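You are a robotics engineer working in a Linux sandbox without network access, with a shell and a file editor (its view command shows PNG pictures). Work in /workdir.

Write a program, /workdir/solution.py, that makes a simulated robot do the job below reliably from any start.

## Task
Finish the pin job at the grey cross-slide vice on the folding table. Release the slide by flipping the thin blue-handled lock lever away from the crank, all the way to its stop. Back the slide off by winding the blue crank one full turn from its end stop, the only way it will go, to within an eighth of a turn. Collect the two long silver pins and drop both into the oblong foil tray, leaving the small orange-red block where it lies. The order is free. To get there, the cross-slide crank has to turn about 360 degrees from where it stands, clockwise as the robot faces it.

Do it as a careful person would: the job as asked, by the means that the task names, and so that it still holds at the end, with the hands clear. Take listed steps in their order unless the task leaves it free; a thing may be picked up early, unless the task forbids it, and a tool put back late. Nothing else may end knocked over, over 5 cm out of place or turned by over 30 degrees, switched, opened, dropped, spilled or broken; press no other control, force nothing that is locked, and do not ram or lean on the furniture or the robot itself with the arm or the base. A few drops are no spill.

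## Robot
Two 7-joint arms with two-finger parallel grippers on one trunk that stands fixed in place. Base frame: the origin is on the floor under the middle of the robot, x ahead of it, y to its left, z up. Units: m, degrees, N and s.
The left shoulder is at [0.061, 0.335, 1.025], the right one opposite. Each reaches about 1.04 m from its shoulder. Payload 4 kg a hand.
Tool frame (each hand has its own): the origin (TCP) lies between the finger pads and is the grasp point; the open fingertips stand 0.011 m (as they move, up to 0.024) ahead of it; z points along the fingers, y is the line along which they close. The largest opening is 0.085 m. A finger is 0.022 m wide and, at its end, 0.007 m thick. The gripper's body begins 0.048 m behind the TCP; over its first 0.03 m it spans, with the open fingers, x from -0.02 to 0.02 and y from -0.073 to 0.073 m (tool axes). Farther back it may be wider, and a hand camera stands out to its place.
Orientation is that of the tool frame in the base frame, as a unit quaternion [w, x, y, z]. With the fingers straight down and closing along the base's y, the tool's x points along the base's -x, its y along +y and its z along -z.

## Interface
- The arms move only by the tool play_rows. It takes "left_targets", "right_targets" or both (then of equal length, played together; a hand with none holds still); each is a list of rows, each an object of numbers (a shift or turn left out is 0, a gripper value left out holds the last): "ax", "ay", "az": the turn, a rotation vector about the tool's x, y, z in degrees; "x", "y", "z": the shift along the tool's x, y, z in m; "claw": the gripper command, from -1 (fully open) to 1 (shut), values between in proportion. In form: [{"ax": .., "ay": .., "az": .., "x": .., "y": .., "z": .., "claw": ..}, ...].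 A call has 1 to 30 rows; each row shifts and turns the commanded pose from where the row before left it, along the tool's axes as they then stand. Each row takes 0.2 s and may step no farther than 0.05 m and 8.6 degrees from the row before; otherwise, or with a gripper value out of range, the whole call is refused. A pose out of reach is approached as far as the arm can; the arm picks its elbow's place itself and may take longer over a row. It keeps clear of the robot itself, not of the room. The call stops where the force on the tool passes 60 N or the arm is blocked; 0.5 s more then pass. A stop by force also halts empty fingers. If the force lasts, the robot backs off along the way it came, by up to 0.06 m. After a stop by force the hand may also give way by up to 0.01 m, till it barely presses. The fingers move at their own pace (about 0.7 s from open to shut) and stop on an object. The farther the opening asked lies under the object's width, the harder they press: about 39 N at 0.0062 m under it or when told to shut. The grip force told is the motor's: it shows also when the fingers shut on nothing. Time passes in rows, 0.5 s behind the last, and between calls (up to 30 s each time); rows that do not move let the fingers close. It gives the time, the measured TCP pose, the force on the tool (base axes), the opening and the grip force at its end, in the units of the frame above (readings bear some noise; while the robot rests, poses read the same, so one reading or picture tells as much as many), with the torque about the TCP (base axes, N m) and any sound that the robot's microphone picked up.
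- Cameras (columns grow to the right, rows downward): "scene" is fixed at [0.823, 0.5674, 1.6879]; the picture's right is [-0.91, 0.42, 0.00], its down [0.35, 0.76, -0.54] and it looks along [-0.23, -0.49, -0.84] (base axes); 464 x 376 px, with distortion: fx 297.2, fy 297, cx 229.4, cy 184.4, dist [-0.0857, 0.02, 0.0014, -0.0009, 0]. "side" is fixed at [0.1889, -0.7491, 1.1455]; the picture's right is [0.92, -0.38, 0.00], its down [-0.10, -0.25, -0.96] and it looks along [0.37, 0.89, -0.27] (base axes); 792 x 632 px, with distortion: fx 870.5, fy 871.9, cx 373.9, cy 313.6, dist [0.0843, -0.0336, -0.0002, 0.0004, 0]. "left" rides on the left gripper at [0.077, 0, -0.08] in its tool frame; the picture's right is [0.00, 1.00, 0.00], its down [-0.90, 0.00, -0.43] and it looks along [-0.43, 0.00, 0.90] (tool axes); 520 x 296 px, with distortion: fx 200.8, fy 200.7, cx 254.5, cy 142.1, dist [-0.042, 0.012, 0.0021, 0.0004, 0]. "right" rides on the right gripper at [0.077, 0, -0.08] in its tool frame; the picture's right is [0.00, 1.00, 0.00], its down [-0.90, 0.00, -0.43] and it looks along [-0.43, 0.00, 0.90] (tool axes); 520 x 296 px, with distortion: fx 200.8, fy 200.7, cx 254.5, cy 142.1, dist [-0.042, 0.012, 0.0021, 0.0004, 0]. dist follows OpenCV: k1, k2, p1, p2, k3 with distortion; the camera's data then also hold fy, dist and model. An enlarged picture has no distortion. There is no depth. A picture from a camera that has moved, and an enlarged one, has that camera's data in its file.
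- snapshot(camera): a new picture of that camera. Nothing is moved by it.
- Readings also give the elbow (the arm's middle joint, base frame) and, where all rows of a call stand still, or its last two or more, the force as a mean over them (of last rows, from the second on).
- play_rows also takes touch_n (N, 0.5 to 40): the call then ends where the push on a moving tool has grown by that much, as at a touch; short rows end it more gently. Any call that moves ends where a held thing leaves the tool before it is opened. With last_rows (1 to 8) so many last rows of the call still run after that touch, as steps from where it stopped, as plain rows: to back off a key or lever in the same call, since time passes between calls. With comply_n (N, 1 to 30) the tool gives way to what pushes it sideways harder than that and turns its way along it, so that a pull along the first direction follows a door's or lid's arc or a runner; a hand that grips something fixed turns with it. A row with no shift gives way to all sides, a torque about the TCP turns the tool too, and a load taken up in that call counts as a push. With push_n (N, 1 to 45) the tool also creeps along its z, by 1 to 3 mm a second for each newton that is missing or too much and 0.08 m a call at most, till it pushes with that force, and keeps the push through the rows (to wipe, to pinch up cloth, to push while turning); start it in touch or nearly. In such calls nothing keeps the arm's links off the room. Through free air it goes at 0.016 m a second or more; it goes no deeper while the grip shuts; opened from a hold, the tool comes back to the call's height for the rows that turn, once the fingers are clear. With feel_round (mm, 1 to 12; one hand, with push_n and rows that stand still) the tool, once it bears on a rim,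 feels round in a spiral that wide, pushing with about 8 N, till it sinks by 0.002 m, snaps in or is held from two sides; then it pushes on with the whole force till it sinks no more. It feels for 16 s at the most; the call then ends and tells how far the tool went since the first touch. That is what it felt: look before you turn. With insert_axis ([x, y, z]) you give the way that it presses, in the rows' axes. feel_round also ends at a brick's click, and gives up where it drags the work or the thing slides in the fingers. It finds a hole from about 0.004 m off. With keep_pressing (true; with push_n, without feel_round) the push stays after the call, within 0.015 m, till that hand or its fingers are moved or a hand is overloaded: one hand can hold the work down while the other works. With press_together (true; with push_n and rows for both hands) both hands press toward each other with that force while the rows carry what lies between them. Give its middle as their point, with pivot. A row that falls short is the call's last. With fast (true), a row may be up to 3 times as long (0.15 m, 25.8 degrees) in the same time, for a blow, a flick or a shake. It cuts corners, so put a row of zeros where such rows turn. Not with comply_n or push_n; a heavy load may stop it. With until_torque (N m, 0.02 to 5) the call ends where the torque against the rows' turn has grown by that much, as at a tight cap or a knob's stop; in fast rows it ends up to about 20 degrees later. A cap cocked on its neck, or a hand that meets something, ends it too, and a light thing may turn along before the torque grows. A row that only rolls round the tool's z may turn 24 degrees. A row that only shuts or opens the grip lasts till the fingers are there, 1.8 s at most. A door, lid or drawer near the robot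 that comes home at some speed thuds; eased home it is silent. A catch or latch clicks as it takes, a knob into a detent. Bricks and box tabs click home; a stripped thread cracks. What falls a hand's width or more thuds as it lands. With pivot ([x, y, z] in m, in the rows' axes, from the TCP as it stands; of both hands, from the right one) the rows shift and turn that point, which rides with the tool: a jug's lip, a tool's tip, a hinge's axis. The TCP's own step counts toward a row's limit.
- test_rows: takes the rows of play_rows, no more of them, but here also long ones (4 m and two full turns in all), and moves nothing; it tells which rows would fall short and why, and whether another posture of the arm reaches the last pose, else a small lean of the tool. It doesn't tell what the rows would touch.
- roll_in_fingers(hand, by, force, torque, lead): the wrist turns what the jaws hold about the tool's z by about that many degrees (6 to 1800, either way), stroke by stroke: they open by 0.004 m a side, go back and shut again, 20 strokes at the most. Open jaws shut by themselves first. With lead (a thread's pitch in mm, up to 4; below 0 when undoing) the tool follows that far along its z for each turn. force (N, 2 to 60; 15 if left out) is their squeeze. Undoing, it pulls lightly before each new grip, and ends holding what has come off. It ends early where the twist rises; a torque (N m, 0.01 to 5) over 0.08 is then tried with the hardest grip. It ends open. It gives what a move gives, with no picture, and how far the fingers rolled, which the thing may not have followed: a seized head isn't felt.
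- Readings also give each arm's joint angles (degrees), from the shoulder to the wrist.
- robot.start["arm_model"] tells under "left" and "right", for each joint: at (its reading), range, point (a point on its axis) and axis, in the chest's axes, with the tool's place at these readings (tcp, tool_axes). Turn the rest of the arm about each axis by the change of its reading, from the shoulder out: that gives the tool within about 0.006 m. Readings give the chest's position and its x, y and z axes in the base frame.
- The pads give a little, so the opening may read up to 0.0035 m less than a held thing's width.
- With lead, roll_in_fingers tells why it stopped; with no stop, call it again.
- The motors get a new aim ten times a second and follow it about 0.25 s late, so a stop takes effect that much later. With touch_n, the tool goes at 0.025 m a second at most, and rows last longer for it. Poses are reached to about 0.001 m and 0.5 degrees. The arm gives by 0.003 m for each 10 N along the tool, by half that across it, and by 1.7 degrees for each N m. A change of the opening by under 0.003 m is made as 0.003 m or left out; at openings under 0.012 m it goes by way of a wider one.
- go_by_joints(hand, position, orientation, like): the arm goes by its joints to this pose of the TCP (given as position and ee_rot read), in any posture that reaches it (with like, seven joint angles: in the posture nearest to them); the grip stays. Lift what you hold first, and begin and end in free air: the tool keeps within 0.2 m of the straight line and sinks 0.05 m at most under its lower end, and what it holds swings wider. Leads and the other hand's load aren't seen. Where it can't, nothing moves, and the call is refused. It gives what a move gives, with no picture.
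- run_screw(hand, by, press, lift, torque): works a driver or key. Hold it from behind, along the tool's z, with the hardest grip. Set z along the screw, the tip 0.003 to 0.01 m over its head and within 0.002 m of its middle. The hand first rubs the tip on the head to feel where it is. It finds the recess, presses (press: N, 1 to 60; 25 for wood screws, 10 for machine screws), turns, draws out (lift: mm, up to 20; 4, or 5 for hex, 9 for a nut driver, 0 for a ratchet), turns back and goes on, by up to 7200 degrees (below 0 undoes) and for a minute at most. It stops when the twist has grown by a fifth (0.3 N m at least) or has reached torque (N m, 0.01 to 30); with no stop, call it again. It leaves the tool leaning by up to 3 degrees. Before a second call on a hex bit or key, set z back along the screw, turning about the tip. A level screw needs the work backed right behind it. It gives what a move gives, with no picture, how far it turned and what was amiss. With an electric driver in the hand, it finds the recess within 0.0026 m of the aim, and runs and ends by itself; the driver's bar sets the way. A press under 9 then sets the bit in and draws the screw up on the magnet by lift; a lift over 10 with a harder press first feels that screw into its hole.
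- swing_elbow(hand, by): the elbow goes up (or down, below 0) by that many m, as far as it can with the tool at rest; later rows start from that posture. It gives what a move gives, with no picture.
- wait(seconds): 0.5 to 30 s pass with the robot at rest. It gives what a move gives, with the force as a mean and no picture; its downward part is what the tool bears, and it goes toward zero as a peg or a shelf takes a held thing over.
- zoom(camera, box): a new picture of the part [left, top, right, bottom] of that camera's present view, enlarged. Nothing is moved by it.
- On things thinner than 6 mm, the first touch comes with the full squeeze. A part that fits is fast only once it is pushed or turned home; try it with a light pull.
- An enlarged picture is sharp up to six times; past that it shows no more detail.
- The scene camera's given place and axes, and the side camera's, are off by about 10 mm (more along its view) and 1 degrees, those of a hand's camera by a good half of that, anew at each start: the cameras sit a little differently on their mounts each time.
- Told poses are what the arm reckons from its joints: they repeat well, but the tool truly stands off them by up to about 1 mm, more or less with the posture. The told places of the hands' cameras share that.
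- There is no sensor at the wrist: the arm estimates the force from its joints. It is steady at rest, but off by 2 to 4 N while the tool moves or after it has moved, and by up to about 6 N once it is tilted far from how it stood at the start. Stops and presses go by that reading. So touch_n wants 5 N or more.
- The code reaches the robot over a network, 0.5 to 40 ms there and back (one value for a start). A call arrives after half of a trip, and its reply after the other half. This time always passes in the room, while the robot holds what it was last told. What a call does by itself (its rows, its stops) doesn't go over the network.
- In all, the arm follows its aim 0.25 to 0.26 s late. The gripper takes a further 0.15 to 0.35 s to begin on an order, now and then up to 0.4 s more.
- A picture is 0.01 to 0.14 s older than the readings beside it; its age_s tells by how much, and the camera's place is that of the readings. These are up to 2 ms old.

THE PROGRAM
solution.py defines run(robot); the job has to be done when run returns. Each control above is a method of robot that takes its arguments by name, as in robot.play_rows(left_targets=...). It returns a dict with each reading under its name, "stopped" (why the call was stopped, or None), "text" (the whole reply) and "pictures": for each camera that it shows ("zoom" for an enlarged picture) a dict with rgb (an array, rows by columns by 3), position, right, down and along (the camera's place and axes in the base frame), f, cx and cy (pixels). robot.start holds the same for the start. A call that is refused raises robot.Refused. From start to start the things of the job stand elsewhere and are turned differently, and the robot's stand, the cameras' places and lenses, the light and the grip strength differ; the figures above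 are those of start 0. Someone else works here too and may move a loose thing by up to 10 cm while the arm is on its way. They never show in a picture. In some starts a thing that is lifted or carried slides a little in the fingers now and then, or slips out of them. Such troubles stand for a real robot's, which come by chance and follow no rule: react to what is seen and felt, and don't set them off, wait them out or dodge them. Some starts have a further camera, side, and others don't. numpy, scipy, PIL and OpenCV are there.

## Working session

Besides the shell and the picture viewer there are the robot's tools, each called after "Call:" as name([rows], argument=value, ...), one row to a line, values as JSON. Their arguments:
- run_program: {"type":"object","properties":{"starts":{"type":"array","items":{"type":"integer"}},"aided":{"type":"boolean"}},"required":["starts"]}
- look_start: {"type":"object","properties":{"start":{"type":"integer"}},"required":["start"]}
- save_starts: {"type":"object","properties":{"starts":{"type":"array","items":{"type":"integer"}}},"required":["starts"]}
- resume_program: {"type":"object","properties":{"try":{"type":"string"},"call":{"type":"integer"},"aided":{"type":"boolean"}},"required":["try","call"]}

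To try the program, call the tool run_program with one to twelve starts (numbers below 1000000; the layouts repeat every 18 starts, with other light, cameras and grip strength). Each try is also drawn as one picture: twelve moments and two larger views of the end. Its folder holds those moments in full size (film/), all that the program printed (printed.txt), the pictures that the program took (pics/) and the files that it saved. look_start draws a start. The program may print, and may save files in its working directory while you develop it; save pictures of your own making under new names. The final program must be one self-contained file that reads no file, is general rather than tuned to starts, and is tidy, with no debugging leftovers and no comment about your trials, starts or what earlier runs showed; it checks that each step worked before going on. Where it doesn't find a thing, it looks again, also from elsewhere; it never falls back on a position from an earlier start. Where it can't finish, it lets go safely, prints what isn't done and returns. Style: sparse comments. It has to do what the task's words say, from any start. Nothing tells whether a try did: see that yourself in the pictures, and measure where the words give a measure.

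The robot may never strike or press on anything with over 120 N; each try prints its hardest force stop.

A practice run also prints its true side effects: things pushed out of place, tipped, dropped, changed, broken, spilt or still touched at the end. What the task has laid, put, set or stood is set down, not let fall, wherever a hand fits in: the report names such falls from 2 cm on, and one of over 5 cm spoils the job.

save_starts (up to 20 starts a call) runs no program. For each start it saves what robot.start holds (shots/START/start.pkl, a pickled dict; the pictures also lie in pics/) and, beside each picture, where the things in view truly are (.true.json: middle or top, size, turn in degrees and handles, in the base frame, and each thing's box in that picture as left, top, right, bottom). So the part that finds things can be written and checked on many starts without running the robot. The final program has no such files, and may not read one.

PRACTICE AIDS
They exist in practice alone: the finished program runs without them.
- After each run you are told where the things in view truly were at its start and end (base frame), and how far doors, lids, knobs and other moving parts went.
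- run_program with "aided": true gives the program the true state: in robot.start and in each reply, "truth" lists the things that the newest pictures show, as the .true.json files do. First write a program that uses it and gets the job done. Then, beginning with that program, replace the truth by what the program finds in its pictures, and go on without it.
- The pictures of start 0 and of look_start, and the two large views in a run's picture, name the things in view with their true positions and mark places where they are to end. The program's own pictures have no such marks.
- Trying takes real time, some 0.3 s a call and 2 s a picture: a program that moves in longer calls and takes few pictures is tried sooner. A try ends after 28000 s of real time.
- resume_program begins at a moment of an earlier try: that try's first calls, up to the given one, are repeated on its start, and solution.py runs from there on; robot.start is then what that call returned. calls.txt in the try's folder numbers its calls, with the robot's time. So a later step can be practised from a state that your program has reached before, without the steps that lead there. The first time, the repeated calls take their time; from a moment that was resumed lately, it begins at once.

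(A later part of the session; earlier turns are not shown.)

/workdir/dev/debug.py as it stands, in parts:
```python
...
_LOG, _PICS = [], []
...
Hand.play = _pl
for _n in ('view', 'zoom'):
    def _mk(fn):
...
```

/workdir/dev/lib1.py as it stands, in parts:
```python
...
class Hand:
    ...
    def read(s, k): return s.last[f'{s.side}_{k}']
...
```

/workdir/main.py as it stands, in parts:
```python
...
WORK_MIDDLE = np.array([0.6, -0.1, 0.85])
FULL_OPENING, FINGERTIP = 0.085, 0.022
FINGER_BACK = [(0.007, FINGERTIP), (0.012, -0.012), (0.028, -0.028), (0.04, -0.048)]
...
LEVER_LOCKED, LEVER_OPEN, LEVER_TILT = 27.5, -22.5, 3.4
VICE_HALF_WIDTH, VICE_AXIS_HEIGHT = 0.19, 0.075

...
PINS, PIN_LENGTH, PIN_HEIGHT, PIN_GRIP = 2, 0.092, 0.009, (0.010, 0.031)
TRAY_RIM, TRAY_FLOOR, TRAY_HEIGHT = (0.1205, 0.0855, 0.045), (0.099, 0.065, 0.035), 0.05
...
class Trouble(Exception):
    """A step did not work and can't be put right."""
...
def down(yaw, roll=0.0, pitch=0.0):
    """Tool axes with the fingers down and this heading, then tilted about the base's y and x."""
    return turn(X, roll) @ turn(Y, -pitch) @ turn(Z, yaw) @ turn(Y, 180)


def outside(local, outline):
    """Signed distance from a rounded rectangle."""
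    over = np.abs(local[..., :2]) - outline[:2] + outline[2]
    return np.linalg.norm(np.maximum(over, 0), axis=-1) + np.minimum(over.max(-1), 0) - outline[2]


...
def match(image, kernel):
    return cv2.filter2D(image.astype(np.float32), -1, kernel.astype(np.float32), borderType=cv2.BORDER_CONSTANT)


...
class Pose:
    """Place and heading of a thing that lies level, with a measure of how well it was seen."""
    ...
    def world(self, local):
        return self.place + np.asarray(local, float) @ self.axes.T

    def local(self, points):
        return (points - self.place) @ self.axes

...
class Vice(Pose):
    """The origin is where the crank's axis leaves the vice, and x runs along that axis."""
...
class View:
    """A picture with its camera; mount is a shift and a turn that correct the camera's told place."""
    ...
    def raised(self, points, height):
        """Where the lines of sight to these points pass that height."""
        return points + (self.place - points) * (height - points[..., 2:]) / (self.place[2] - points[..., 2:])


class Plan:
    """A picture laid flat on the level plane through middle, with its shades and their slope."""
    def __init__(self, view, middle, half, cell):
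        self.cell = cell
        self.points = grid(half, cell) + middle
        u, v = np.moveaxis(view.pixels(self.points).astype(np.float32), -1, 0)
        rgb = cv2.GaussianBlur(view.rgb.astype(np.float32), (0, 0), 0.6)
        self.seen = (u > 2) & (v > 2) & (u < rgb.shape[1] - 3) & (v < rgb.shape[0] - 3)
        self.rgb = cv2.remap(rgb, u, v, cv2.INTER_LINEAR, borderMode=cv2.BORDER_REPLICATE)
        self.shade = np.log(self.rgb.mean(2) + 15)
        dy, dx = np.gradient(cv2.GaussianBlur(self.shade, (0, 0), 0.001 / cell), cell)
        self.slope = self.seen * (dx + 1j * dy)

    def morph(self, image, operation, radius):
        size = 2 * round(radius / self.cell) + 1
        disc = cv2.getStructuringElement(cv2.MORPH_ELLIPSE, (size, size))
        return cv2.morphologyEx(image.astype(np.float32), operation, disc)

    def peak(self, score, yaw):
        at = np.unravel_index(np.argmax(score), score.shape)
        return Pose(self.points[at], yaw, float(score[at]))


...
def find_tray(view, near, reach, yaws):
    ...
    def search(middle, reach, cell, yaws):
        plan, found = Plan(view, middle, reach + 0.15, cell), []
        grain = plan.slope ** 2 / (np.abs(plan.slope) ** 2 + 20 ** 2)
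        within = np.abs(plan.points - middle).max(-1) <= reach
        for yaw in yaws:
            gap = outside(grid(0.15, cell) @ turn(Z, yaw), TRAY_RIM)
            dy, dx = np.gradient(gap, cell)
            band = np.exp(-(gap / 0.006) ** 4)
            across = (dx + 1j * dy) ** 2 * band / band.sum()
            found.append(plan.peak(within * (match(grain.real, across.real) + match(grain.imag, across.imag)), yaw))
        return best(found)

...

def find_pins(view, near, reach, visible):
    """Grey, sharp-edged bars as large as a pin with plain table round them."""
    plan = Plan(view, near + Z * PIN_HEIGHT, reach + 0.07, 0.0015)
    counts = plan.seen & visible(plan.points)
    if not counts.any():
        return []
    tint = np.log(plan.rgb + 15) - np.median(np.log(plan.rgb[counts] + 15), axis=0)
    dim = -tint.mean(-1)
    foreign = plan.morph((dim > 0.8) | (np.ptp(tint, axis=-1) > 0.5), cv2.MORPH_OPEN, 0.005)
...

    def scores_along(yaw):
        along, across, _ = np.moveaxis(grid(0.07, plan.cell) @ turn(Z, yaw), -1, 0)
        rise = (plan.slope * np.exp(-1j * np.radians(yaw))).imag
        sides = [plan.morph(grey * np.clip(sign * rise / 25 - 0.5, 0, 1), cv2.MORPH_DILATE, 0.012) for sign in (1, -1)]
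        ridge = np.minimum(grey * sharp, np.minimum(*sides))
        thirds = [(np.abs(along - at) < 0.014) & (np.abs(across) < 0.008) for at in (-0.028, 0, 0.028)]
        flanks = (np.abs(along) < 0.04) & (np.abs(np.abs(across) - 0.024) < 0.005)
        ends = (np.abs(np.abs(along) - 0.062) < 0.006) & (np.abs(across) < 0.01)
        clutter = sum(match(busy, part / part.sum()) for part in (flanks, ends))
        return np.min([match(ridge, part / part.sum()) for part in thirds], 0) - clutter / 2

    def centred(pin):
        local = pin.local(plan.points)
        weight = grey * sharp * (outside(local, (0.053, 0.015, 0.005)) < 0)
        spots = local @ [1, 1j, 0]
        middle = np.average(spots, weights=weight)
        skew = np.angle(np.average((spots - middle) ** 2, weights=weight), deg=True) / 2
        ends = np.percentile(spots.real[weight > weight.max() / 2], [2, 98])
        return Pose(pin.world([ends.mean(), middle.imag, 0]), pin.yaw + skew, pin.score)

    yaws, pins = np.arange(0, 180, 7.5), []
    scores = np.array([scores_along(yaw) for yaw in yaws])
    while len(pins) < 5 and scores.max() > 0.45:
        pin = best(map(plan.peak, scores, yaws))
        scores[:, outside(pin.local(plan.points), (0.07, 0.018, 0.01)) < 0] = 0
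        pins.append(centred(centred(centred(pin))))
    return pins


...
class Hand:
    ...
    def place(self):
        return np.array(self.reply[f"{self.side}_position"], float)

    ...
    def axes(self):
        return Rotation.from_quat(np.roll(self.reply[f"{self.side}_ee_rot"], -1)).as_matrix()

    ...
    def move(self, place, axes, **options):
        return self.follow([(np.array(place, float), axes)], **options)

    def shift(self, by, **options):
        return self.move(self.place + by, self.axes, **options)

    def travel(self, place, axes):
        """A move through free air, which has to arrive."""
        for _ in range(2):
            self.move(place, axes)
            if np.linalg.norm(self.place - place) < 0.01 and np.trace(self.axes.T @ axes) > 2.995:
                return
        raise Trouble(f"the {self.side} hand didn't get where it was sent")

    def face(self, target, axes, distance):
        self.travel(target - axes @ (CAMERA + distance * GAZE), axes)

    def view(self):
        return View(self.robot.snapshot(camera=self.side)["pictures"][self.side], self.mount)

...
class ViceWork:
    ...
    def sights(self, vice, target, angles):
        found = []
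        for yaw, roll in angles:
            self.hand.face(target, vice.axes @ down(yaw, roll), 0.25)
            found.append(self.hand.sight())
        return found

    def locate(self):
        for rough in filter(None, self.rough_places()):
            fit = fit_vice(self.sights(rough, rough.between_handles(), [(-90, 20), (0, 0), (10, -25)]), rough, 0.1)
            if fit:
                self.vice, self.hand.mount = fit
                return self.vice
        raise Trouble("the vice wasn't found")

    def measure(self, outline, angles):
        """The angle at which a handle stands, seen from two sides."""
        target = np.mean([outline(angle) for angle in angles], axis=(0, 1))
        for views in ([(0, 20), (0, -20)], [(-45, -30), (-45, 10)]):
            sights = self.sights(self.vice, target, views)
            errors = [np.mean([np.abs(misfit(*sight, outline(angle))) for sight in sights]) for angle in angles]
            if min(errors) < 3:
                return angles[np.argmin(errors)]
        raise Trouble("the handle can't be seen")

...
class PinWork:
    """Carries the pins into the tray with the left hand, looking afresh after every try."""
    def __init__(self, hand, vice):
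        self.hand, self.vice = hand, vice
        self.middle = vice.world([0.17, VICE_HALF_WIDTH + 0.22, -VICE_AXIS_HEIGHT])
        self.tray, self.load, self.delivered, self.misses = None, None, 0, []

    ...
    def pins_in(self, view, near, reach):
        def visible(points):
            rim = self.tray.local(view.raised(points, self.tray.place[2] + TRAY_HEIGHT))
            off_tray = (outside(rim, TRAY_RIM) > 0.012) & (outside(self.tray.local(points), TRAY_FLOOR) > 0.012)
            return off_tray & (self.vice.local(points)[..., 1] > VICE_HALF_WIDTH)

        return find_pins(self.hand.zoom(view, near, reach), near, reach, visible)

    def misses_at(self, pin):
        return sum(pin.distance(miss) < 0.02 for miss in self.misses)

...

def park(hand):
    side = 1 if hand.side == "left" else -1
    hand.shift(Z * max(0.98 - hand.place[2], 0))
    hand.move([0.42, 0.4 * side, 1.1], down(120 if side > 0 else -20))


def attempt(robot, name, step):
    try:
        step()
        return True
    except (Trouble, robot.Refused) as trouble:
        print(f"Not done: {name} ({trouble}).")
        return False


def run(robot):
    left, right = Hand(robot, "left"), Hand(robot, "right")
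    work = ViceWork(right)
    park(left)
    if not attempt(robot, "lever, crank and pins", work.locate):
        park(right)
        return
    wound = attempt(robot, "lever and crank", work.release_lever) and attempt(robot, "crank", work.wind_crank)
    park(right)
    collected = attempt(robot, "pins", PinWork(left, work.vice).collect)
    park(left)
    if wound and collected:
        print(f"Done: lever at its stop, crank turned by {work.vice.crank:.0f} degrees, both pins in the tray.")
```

```bash
cd /workdir && cat > dev/cases.py <<'E'
import pickle,re,glob
def cases(pattern):
    """(name, pic no, view, tray, vice, is_close, next pick pose)"""
    for d in sorted(glob.glob(pattern)):
        P=pickle.load(open(d+'/pics.pkl','rb')); n=0; close=False
        def pose(l): return [float(x) for x in re.search(r'P\((.*?),(.*?),(.*?)\|(.*?)\|',l).groups()]
        for l in open(d+'/log.txt'):
            m=re.match(r'   pic (\d+)',l)
            if m: n=int(m[1])
            if l.startswith('locate ->'): t=pose(l); vice=Vice(t[:3],t[3])
            if l.startswith('survey_tray ->'): t=pose(l); tray=Pose(t[:3],t[3]); close=None
            if l.startswith('plan_grasp ->'): close=np.array(eval(re.search(r'\[.*?\]',l)[0]))
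            if l.startswith('find_pins ->'): yield d.split('start')[1],n,View(*P[n]),tray,vice,close,l
class FakeHand:
    def zoom(self,view,*a): return view
def detect(view,tray,vice,close):
    w=PinWork(FakeHand(),vice); w.tray=tray
    return w.pins_in(view,w.middle-Y*0.05,0.19) if close is None else w.pins_in(view,close,0.12)
E
cat > dev/vpin.py <<'E'
import sys
exec(open('main.py').read()+open('dev/cases.py').read())
want={tuple(a.split(':')) for a in sys.argv[1:]}; IM=[]
for s,n,v,tray,vice,close,l in cases('runs/0[0-9][0-9]_start*'.replace('0[0-9][0-9]','00[789]')):
    if (s,str(n)) in want:
        pl=Plan(v,vice.world([0.13,0.34,-0.066]),0.15,0.001); P=pl.points
        rim=tray.local(v.raised(P,tray.place[2]+0.05)); vis=(outside(rim,TRAY_RIM)>0.012)&(outside(tray.local(P),TRAY_FLOOR)>0.012)
        im=pl.rgb.astype(np.uint8)[...,::-1].copy(); g=cv2.cvtColor((np.clip(np.abs(pl.slope)/25-0.6,0,1)*255).astype(np.uint8),cv2.COLOR_GRAY2BGR); g[~vis,1]//=2; g[~vis,0]=120
        cv2.putText(im,f'{s}:{n}',(2,12),0,.45,(0,255,255),1); IM.append(np.vstack([im[70:250],g[70:250]]))
cv2.imwrite('m1.png',np.hstack(IM))
E
python dev/vpin.py 37:14 37:23 37:16 30:14 28:21
```

```text
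(no output)
```

View /workdir/m1.png

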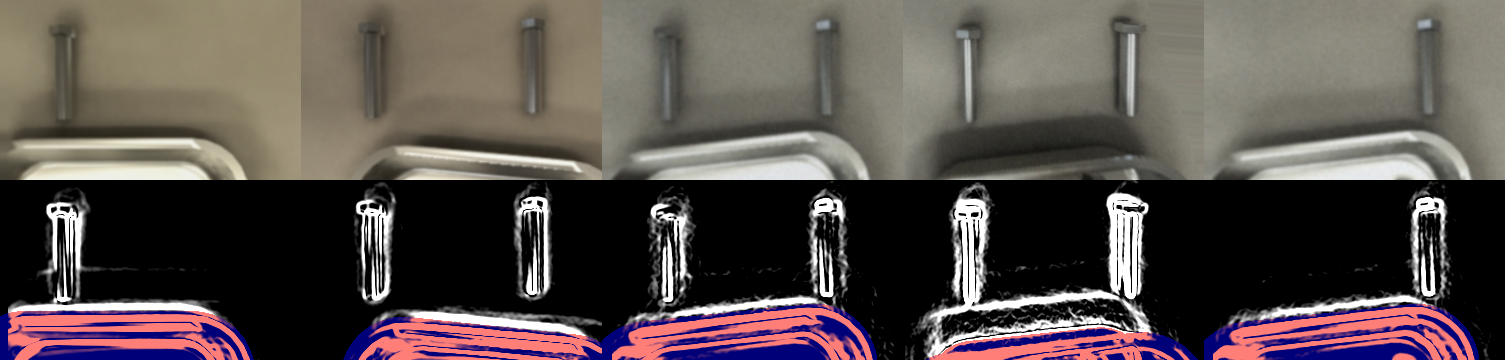

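```bash
cd /workdir && python - <<'E'
s=open('main.py').read()
def rep(a,b):
    global s
    assert s.count(a)==1,(s.count(a),a)
    s=s.replace(a,b)
def between(a,b,new):
    global s
    i=s.index(a); j=s.index(b,i); s=s[:i]+new+s[j:]
between('def find_pins','    def scores_along','''def find_pins(view, near, reach, clearance):
    """Grey, sharp-edged bars as large as a pin with plain table round them, clear of the known things."""
    plan = Plan(view, near + Z * PIN_HEIGHT, reach + 0.07, 0.0015)
    gap = clearance(plan.points)
    counts = plan.seen & (gap > 0.01)
    if not counts.any():
        return []
    tint = np.log(plan.rgb + 15) - np.median(np.log(plan.rgb[counts] + 15), axis=0)
    dim = -tint.mean(-1)
    foreign = plan.morph(counts & ((dim > 0.8) | (np.ptp(tint, axis=-1) > 0.5)), cv2.MORPH_OPEN, 0.01)
    grey = counts * (1 - plan.morph(foreign, cv2.MORPH_DILATE, 0.012))
    sharp = counts * plan.morph(np.clip(np.abs(plan.slope) / 25 - 0.6, 0, 1), cv2.MORPH_CLOSE, 0.006)
    busy = np.where(plan.seen, np.maximum(sharp, np.clip(dim / 0.3 - 1, 0, 1)), 0.5)
    busy[gap < 0.035] = 0.25

''')
between('        thirds = [','    def centred','''        thirds = [(np.abs(along - at) < 0.014) & (np.abs(across) < 0.008) for at in (-0.028, 0, 0.028)]
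        hidden = 0.6 * (gap <= 0.01)
        fills = [match(ridge + extra, part / part.sum()) for part, extra in zip(thirds, (hidden, 0, hidden))]
        flanks = (np.abs(along) < 0.04) & (np.abs(np.abs(across) - 0.024) < 0.005)
        ends = (np.abs(np.abs(along) - 0.062) < 0.006) & (np.abs(across) < 0.01)
        return np.min(fills, 0) - sum(match(busy, part / part.sum()) for part in (flanks, ends)) / 2

''')
between('        def visible','    def misses_at','''        def clearance(points):
            rim = outside(self.tray.local(view.raised(points, self.tray.place[2] + TRAY_HEIGHT)), TRAY_RIM)
            floor = outside(self.tray.local(points), TRAY_FLOOR)
            return np.min([rim, floor, self.vice.local(points)[..., 1] - VICE_HALF_WIDTH], 0)

        return find_pins(self.hand.zoom(view, near, reach), near, reach, clearance)

''')
rep("VICE_HALF_WIDTH, VICE_AXIS_HEIGHT = 0.19, 0.075","VICE_HALF_WIDTH, VICE_AXIS_HEIGHT = 0.18, 0.075")
rep("VICE_HALF_WIDTH + 0.22","VICE_HALF_WIDTH + 0.23")
open('main.py','w').write(s)
E
cat > dev/t_score.py <<'E'
import sys
src=open('main.py').read().replace('scores.max() > 0.45','scores.max() > 0.25')
exec(src+open('dev/cases.py').read())
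T={0:[],1:[]};F={0:[],1:[]}
for s,n,v,tray,vice,close,l in cases(sys.argv[1]):
    old=[[float(x) for x in m] for m in re.findall(r'P\((.*?),(.*?),.*?\|.*?\|(.*?)\)',l)]
    if s=='37' and n==14: old.append([0.8,0.146,0])
    pins=detect(v,tray,vice,close); k=int(close is not None)
    for o in old:
        m=[p for p in pins if np.hypot(p.place[0]-o[0],p.place[1]-o[1])<0.025]
        if k==0 or np.hypot(o[0]-close[0],o[1]-close[1])<0.05: T[k].append((round(m[0].score,2) if m else 0,f'{s}:{n}'))
    for p in pins:
        if all(np.hypot(p.place[0]-o[0],p.place[1]-o[1])>0.025 for o in old): F[k].append((round(p.score,2),f'{s}:{n}',*p.place[:2].round(2).tolist()))
for k in (0,1): print('close' if k else 'survey',len(T[k]),'lowest true',sorted(T[k])[:8],'\n   highest false',sorted(F[k])[::-1][:8])
E
time python dev/t_score.py 'runs/00[789]*'
```

```text
survey 64 lowest true [(0.42, '37:14'), (0.48, '37:23'), (0.56, '30:14'), (0.59, '30:21'), (0.69, '28:21'), (0.7, '30:14'), (0.7, '37:14'), (0.71, '13:14')] 
   highest false [(0.8, '20:28', 0.83, 0.38), (0.79, '20:21', 0.83, 0.38), (0.79, '20:14', 0.83, 0.38), (0.79, '13:21', 0.82, 0.38), (0.78, '13:28', 0.82, 0.38), (0.78, '13:14', 0.82, 0.38), (0.77, '24:21', 0.85, 0.43), (0.73, '24:14', 0.85, 0.43)]
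close 44 lowest true [(0.7, '32:23'), (0.77, '19:29'), (0.77, '28:23'), (0.78, '37:16'), (0.78, '37:18'), (0.8, '19:16'), (0.81, '13:23'), (0.81, '24:23')] 
   highest false [(0.58, '37:18', 0.52, 0.04), (0.54, '46:23', 0.49, 0.03), (0.53, '35:23', 0.5, 0.03), (0.52, '4:16', 0.84, 0.19), (0.52, '30:16', 0.5, 0.02), (0.52, '26:29', 0.7, 0.24), (0.52, '20:23', 0.5, 0.02), (0.51, '23:29', 0.63, 0.22)]
real	1m28.761s
user	1m28.180s
sys	0m0.780s
```

```bash
cd /workdir && cat > dev/vterms.py <<'E'
import sys
src=open('main.py').read().replace("        return np.min(fills, 0) -","        if yaw==DBG['yaw']: DBG.update(plan=plan,ridge=ridge,grey=grey,sharp=sharp,busy=busy,sides=sides,dim=dim)\n        return np.min(fills, 0) -")
DBG={}
exec(src+open('dev/cases.py').read())
want={tuple(a.split(':')[:2]):a.split(':')[2:] for a in sys.argv[1:]}; IM=[]
for s,n,v,tray,vice,close,l in cases('runs/00[789]*'):
    if (s,str(n)) in want:
        x,y,yaw=map(float,want[s,str(n)]); DBG['yaw']=yaw; detect(v,tray,vice,close); pl=DBG['plan']
        i,j=np.unravel_index(np.linalg.norm(pl.points[...,:2]-[x,y],axis=-1).argmin(),pl.shade.shape)
        maps=[pl.rgb[...,::-1]/255]+[np.dstack([np.clip(m,0,1)]*3) for m in (DBG['dim'],DBG['grey'],DBG['sharp'],*DBG['sides'],DBG['ridge'],DBG['busy'])]
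        IM.append(np.hstack([cv2.resize(np.pad(m,((60,60),(60,60),(0,0)))[i+10:i+110,j+10:j+110].astype(np.float32),None,fx=1.6,fy=1.6) for m in maps]))
cv2.imwrite('m1.png',(np.vstack(IM)*255).astype(np.uint8))
E
python dev/vterms.py 37:14:0.8:0.146:90 30:14:0.75:0.096:90 20:14:0.83:0.38:0 24:14:0.85:0.43:0
```

```text
(no output)
```

View /workdir/m1.png

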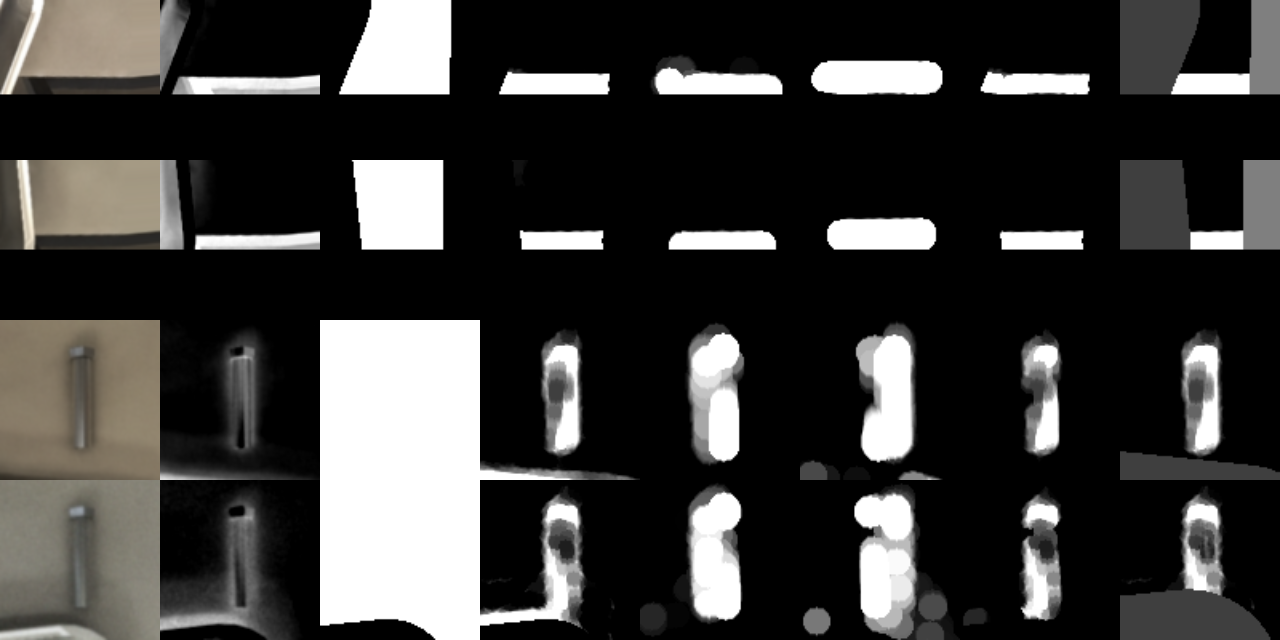

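```bash
cd /workdir && python - <<'E'
s=open('main.py').read()
def rep(a,b):
    global s
    assert s.count(a)==1,(s.count(a),a)
    s=s.replace(a,b)
rep('''    busy = np.where(plan.seen''','''    dark = np.clip(plan.morph(np.where(counts, -dim, -1), cv2.MORPH_BLACKHAT, 0.018) / 0.2 - 0.6, 0, 1)
    busy = np.where(plan.seen''')
rep('''        sides = [plan.morph(grey * np.clip(sign * rise / 25 - 0.5, 0, 1), cv2.MORPH_DILATE, 0.012) for sign in (1, -1)]
        ridge = np.minimum(grey * sharp, np.minimum(*sides))
''','''        sides = [plan.morph(grey * np.clip(sign * rise / 25 - 0.5, 0, 1), cv2.MORPH_DILATE, 0.012) for sign in (1, -1)]
        ridge = grey * np.maximum(dark, np.minimum(sharp, np.minimum(*sides)))
''')
rep('''    scores = np.array([scores_along(yaw) for yaw in yaws])
''','''    scores = np.array([scores_along(yaw) for yaw in yaws]) * plan.within(reach)
''')
rep('''        self.cell = cell
''','''        self.middle, self.cell = middle, cell
''')
rep('''    def morph(self''','''    def within(self, reach):
        return np.abs(self.points - self.middle).max(-1) <= reach

    def morph(self''')
rep('''        within = np.abs(plan.points - middle).max(-1) <= reach
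''','')
rep('''            found.append(plan.peak(within * (match(grain.real, across.real) + match(grain.imag, across.imag)), yaw))
''','''            score = match(grain.real, across.real) + match(grain.imag, across.imag)
            found.append(plan.peak(score * plan.within(reach), yaw))
''')
open('main.py','w').write(s)
E
time python dev/t_score.py 'runs/00[789]*'
```

```text
survey 64 lowest true [(0.6, '37:14'), (0.64, '37:23'), (0.72, '28:21'), (0.72, '30:21'), (0.73, '30:14'), (0.73, '30:14'), (0.74, '20:14'), (0.74, '26:27')] 
   highest false [(0.72, '26:14', 0.79, 0.23), (0.68, '29:28', 0.79, 0.17), (0.67, '29:14', 0.77, 0.18), (0.67, '26:21', 0.76, 0.24), (0.66, '23:20', 0.65, 0.2), (0.65, '20:28', 0.72, 0.22), (0.64, '29:14', 0.84, 0.17), (0.64, '26:34', 0.75, 0.25)]
close 44 lowest true [(0.74, '32:23'), (0.78, '19:29'), (0.78, '37:18'), (0.79, '28:23'), (0.8, '37:16'), (0.81, '13:23'), (0.81, '19:16'), (0.83, '24:23')] 
   highest false [(0.56, '37:18', 0.52, 0.04), (0.54, '46:23', 0.49, 0.03), (0.53, '35:23', 0.5, 0.03), (0.52, '4:16', 0.84, 0.19), (0.52, '30:16', 0.5, 0.02), (0.52, '20:23', 0.5, 0.02), (0.51, '23:29', 0.68, 0.21), (0.5, '34:23', 0.49, 0.02)]
real	1m28.262s
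user	1m27.515s
sys	0m0.968s
```

```bash
cd /workdir && python - <<'E'
s=open('main.py').read()
def rep(a,b):
    global s
    assert s.count(a)==1,(s.count(a),a)
    s=s.replace(a,b)
def between(a,b,new):
    global s
    i=s.index(a); j=s.index(b,i); s=s[:i]+new+s[j:]
rep("np.where(counts, -dim, -1), cv2.MORPH_BLACKHAT, 0.018) / 0.2 - 0.6, 0, 1)","np.where(gap > 0.02, -dim, -2), cv2.MORPH_BLACKHAT, 0.018) / 0.2 - 0.6, 0, 1)\n    dark *= gap > 0.025")
# postures
rep('''FULL_OPENING, FINGERTIP''','''REST = {"left": ([0.42, 0.4, 1.1], 120, [-12, 7, -1, 88, 0, 84, 72]),
        "right": ([0.42, -0.4, 1.1], -45, [-64, 20, -74, 87, 19, 87, 125])}  # place, heading, joints
FULL_OPENING, FINGERTIP''')
between('    def travel','    def face','''    def rest(self):
        """Goes up and aside, into a posture that is far from the joints' limits."""
        place, yaw, joints = REST[self.side]
        if self.place[2] < 1.0:
            self.shift(Z * (1.0 - self.place[2]))
        orientation = np.roll(Rotation.from_matrix(down(yaw)).as_quat(), 1).tolist()
        try:
            self.reply = self.robot.go_by_joints(hand=self.side, position=place, orientation=orientation, like=joints)
        except self.robot.Refused:
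            self.move(place, down(yaw))

    def travel(self, place, axes):
        """A move through free air, which has to arrive; the last try starts from rest."""
        for tries_left in (2, 1, 0):
            if not tries_left:
                self.rest()
            self.move(place, axes)
            if np.linalg.norm(self.place - place) < 0.01 and np.trace(self.axes.T @ axes) > 2.995:
                return
        raise Trouble(f"the {self.side} hand didn't get where it was sent")

''')
between('def park(','def attempt','')
rep('''    park(left)
    if not attempt(robot, "lever, crank and pins", work.locate):
        park(right)
''','''    left.rest()
    right.rest()
    if not attempt(robot, "lever, crank and pins", work.locate):
        right.rest()
''')
rep("    park(right)\n","    right.rest()\n"); rep("    park(left)\n","    left.rest()\n")
rep("vice.axes @ down(yaw, roll), 0.25","vice.axes @ down(yaw, roll, 8), 0.25")
rep("[(-90, 20), (0, 0), (10, -25)]","[(-100, 15), (-50, 0), (0, -18)]")
rep("([(0, 20), (0, -20)], [(-45, -30), (-45, 10)])","([(-10, 25), (-10, -10)], [(-60, -15), (-60, 15)])")
open('main.py','w').write(s)
d=open('dev/debug.py').read()
d=d.replace("for _n in ('view', 'zoom'):","""_rest = Hand.rest
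def _r(self):
    _rest(self); s = self.side; l = self.reply
    _LOG.append('   t%.0f %s n0 %s REST J%s %s' % (l['clock'], s[0], l[s + '_position'], np.round(l[s + '_joint angles']).astype(int).tolist(), l['stopped'] or ''))
Hand.rest = _r
for _n in ('view', 'zoom'):""")
open('dev/debug.py','w').write(d)
E
cat main.py dev/debug.py > solution.py; python dev/t_score.py 'runs/00[789]*'
```

```text
survey 64 lowest true [(0.6, '37:14'), (0.64, '37:23'), (0.72, '28:21'), (0.72, '30:21'), (0.73, '30:14'), (0.73, '30:14'), (0.74, '20:14'), (0.74, '26:27')] 
   highest false [(0.72, '26:14', 0.79, 0.23), (0.68, '29:28', 0.79, 0.17), (0.67, '29:14', 0.77, 0.18), (0.67, '26:21', 0.76, 0.24), (0.66, '23:20', 0.65, 0.2), (0.65, '20:28', 0.72, 0.22), (0.64, '29:14', 0.84, 0.17), (0.64, '26:34', 0.75, 0.25)]
close 44 lowest true [(0.74, '32:23'), (0.78, '19:29'), (0.78, '37:18'), (0.79, '28:23'), (0.8, '37:16'), (0.81, '13:23'), (0.81, '19:16'), (0.83, '24:23')] 
   highest false [(0.56, '37:18', 0.52, 0.04), (0.54, '46:23', 0.49, 0.03), (0.53, '35:23', 0.5, 0.03), (0.52, '4:16', 0.84, 0.19), (0.52, '30:16', 0.5, 0.02), (0.52, '20:23', 0.5, 0.02), (0.5, '34:23', 0.49, 0.02), (0.5, '23:22', 0.49, 0.02)]
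```

Call:
run_program(starts=[27,37,39])

```text
start 27: the program ran to its end; ended at 180 s after 111 calls; force stops 0; side effects: none; picture: runs/010_start27/film.png
truly, at the start (base frame, m): cross-slide lock lever middle [0.552, -0.149, 0.8], turned to 50.0 degrees (shut 0.0, open 50.0); cross-slide crank middle [0.48, -0.263, 0.82], turned to 0.0 degrees (shut 0.0, open 2160.0); pedal pivot pin middle [0.59, 0.099, 0.755], turned 180.0 degrees; foil pan middle [0.847, 0.286, 0.77], turned -17.0 degrees; pedal pivot pin middle [0.75, 0.096, 0.755], turned 180.0 degrees
truly, at the end (base frame, m): cross-slide lock lever middle [0.548, -0.065, 0.8], turned to -0.0 degrees (shut 0.0, open 50.0); cross-slide crank middle [0.48, -0.263, 0.82], turned to 359.0 degrees (shut 0.0, open 2160.0); pedal pivot pin middle [0.898, 0.274, 0.759], turned 178.0 degrees; foil pan middle [0.848, 0.286, 0.77], turned -17.0 degrees; pedal pivot pin middle [0.79, 0.26, 0.759], turned -115.0 degrees
truly, parts that move: cross-slide lock lever turns from 0 (shut) to 50 (open) degrees: 50 at the start, -0 to 50 on the way, -0 at the end; cross-slide crank turns from 0 (shut) to 2160 (open) degrees: 0 at the start, 0 to 359 on the way, 359 at the end; vice slide slides from 0 (shut) to 30 (open) mm: 0 at the start, 0 to 5 on the way, 5 at the end
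Done: lever at its stop, crank turned by 357 degrees, both pins in the tray.

start 37: the program ran to its end; ended at 172 s after 111 calls; force stops 0; side effects: none; picture: runs/010_start37/film.png
truly, at the start (base frame, m): cross-slide lock lever middle [0.602, -0.099, 0.8], turned to 50.0 degrees (shut 0.0, open 50.0); cross-slide crank middle [0.53, -0.213, 0.82], turned to 0.0 degrees (shut 0.0, open 2160.0); pedal pivot pin middle [0.64, 0.149, 0.755], turned 180.0 degrees; foil pan middle [0.709, 0.307, 0.77], turned -6.0 degrees; pedal pivot pin middle [0.8, 0.146, 0.755], turned 180.0 degrees; vice slide middle [0.791, -0.183, 0.827], slid to 0.0 (shut 0.0, open 0.03)
truly, at the end (base frame, m): cross-slide lock lever middle [0.598, -0.015, 0.8], turned to -0.0 degrees (shut 0.0, open 50.0); cross-slide crank middle [0.53, -0.213, 0.818], turned to 363.3 degrees (shut 0.0, open 2160.0); pedal pivot pin middle [0.682, 0.28, 0.759], turned -85.0 degrees; foil pan middle [0.709, 0.307, 0.77], turned -6.0 degrees; pedal pivot pin middle [0.764, 0.303, 0.759], turned -166.0 degrees; steel offcut middle [0.686, 0.329, 0.756], turned 4.0 degrees
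truly, parts that move: cross-slide lock lever turns from 0 (shut) to 50 (open) degrees: 50 at the start, -0 to 50 on the way, -0 at the end; cross-slide crank turns from 0 (shut) to 2160 (open) degrees: 0 at the start, 0 to 363.3 on the way, 363.3 at the end; vice slide slides from 0 (shut) to 30 (open) mm: 0 at the start, 0 to 5 on the way, 5 at the end
Done: lever at its stop, crank turned by 363 degrees, both pins in the tray.

start 39: the program ran to its end; ended at 196 s after 128 calls; force stops 0; side effects: none; picture: runs/010_start39/film.png
truly, at the start (base frame, m): cross-slide lock lever middle [0.602, -0.199, 0.8], turned to 50.0 degrees (shut 0.0, open 50.0); cross-slide crank middle [0.53, -0.313, 0.82], turned to 0.0 degrees (shut 0.0, open 2160.0); pedal pivot pin middle [0.64, 0.049, 0.755], turned 180.0 degrees; foil pan middle [0.865, 0.215, 0.77], turned -1.0 degrees; pedal pivot pin middle [0.8, 0.046, 0.755], turned 180.0 degrees; vice slide middle [0.791, -0.283, 0.827], slid to 0.0 (shut 0.0, open 0.03)
truly, at the end (base frame, m): cross-slide lock lever middle [0.598, -0.115, 0.8], turned to -0.0 degrees (shut 0.0, open 50.0); cross-slide crank middle [0.53, -0.313, 0.82], turned to 359.4 degrees (shut 0.0, open 2160.0); pedal pivot pin middle [0.918, 0.216, 0.759], turned 2.0 degrees; foil pan middle [0.865, 0.215, 0.77], turned -1.0 degrees; pedal pivot pin middle [0.837, 0.181, 0.759], turned -86.0 degrees
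truly, parts that move: cross-slide lock lever turns from 0 (shut) to 50 (open) degrees: 50 at the start, -0 to 50 on the way, -0 at the end; cross-slide crank turns from 0 (shut) to 2160 (open) degrees: 0 at the start, 0 to 359.4 on the way, 359.4 at the end; vice slide slides from 0 (shut) to 30 (open) mm: 0 at the start, 0 to 5 on the way, 5 at the end
Done: lever at its stop, crank turned by 354 degrees, both pins in the tray.
```

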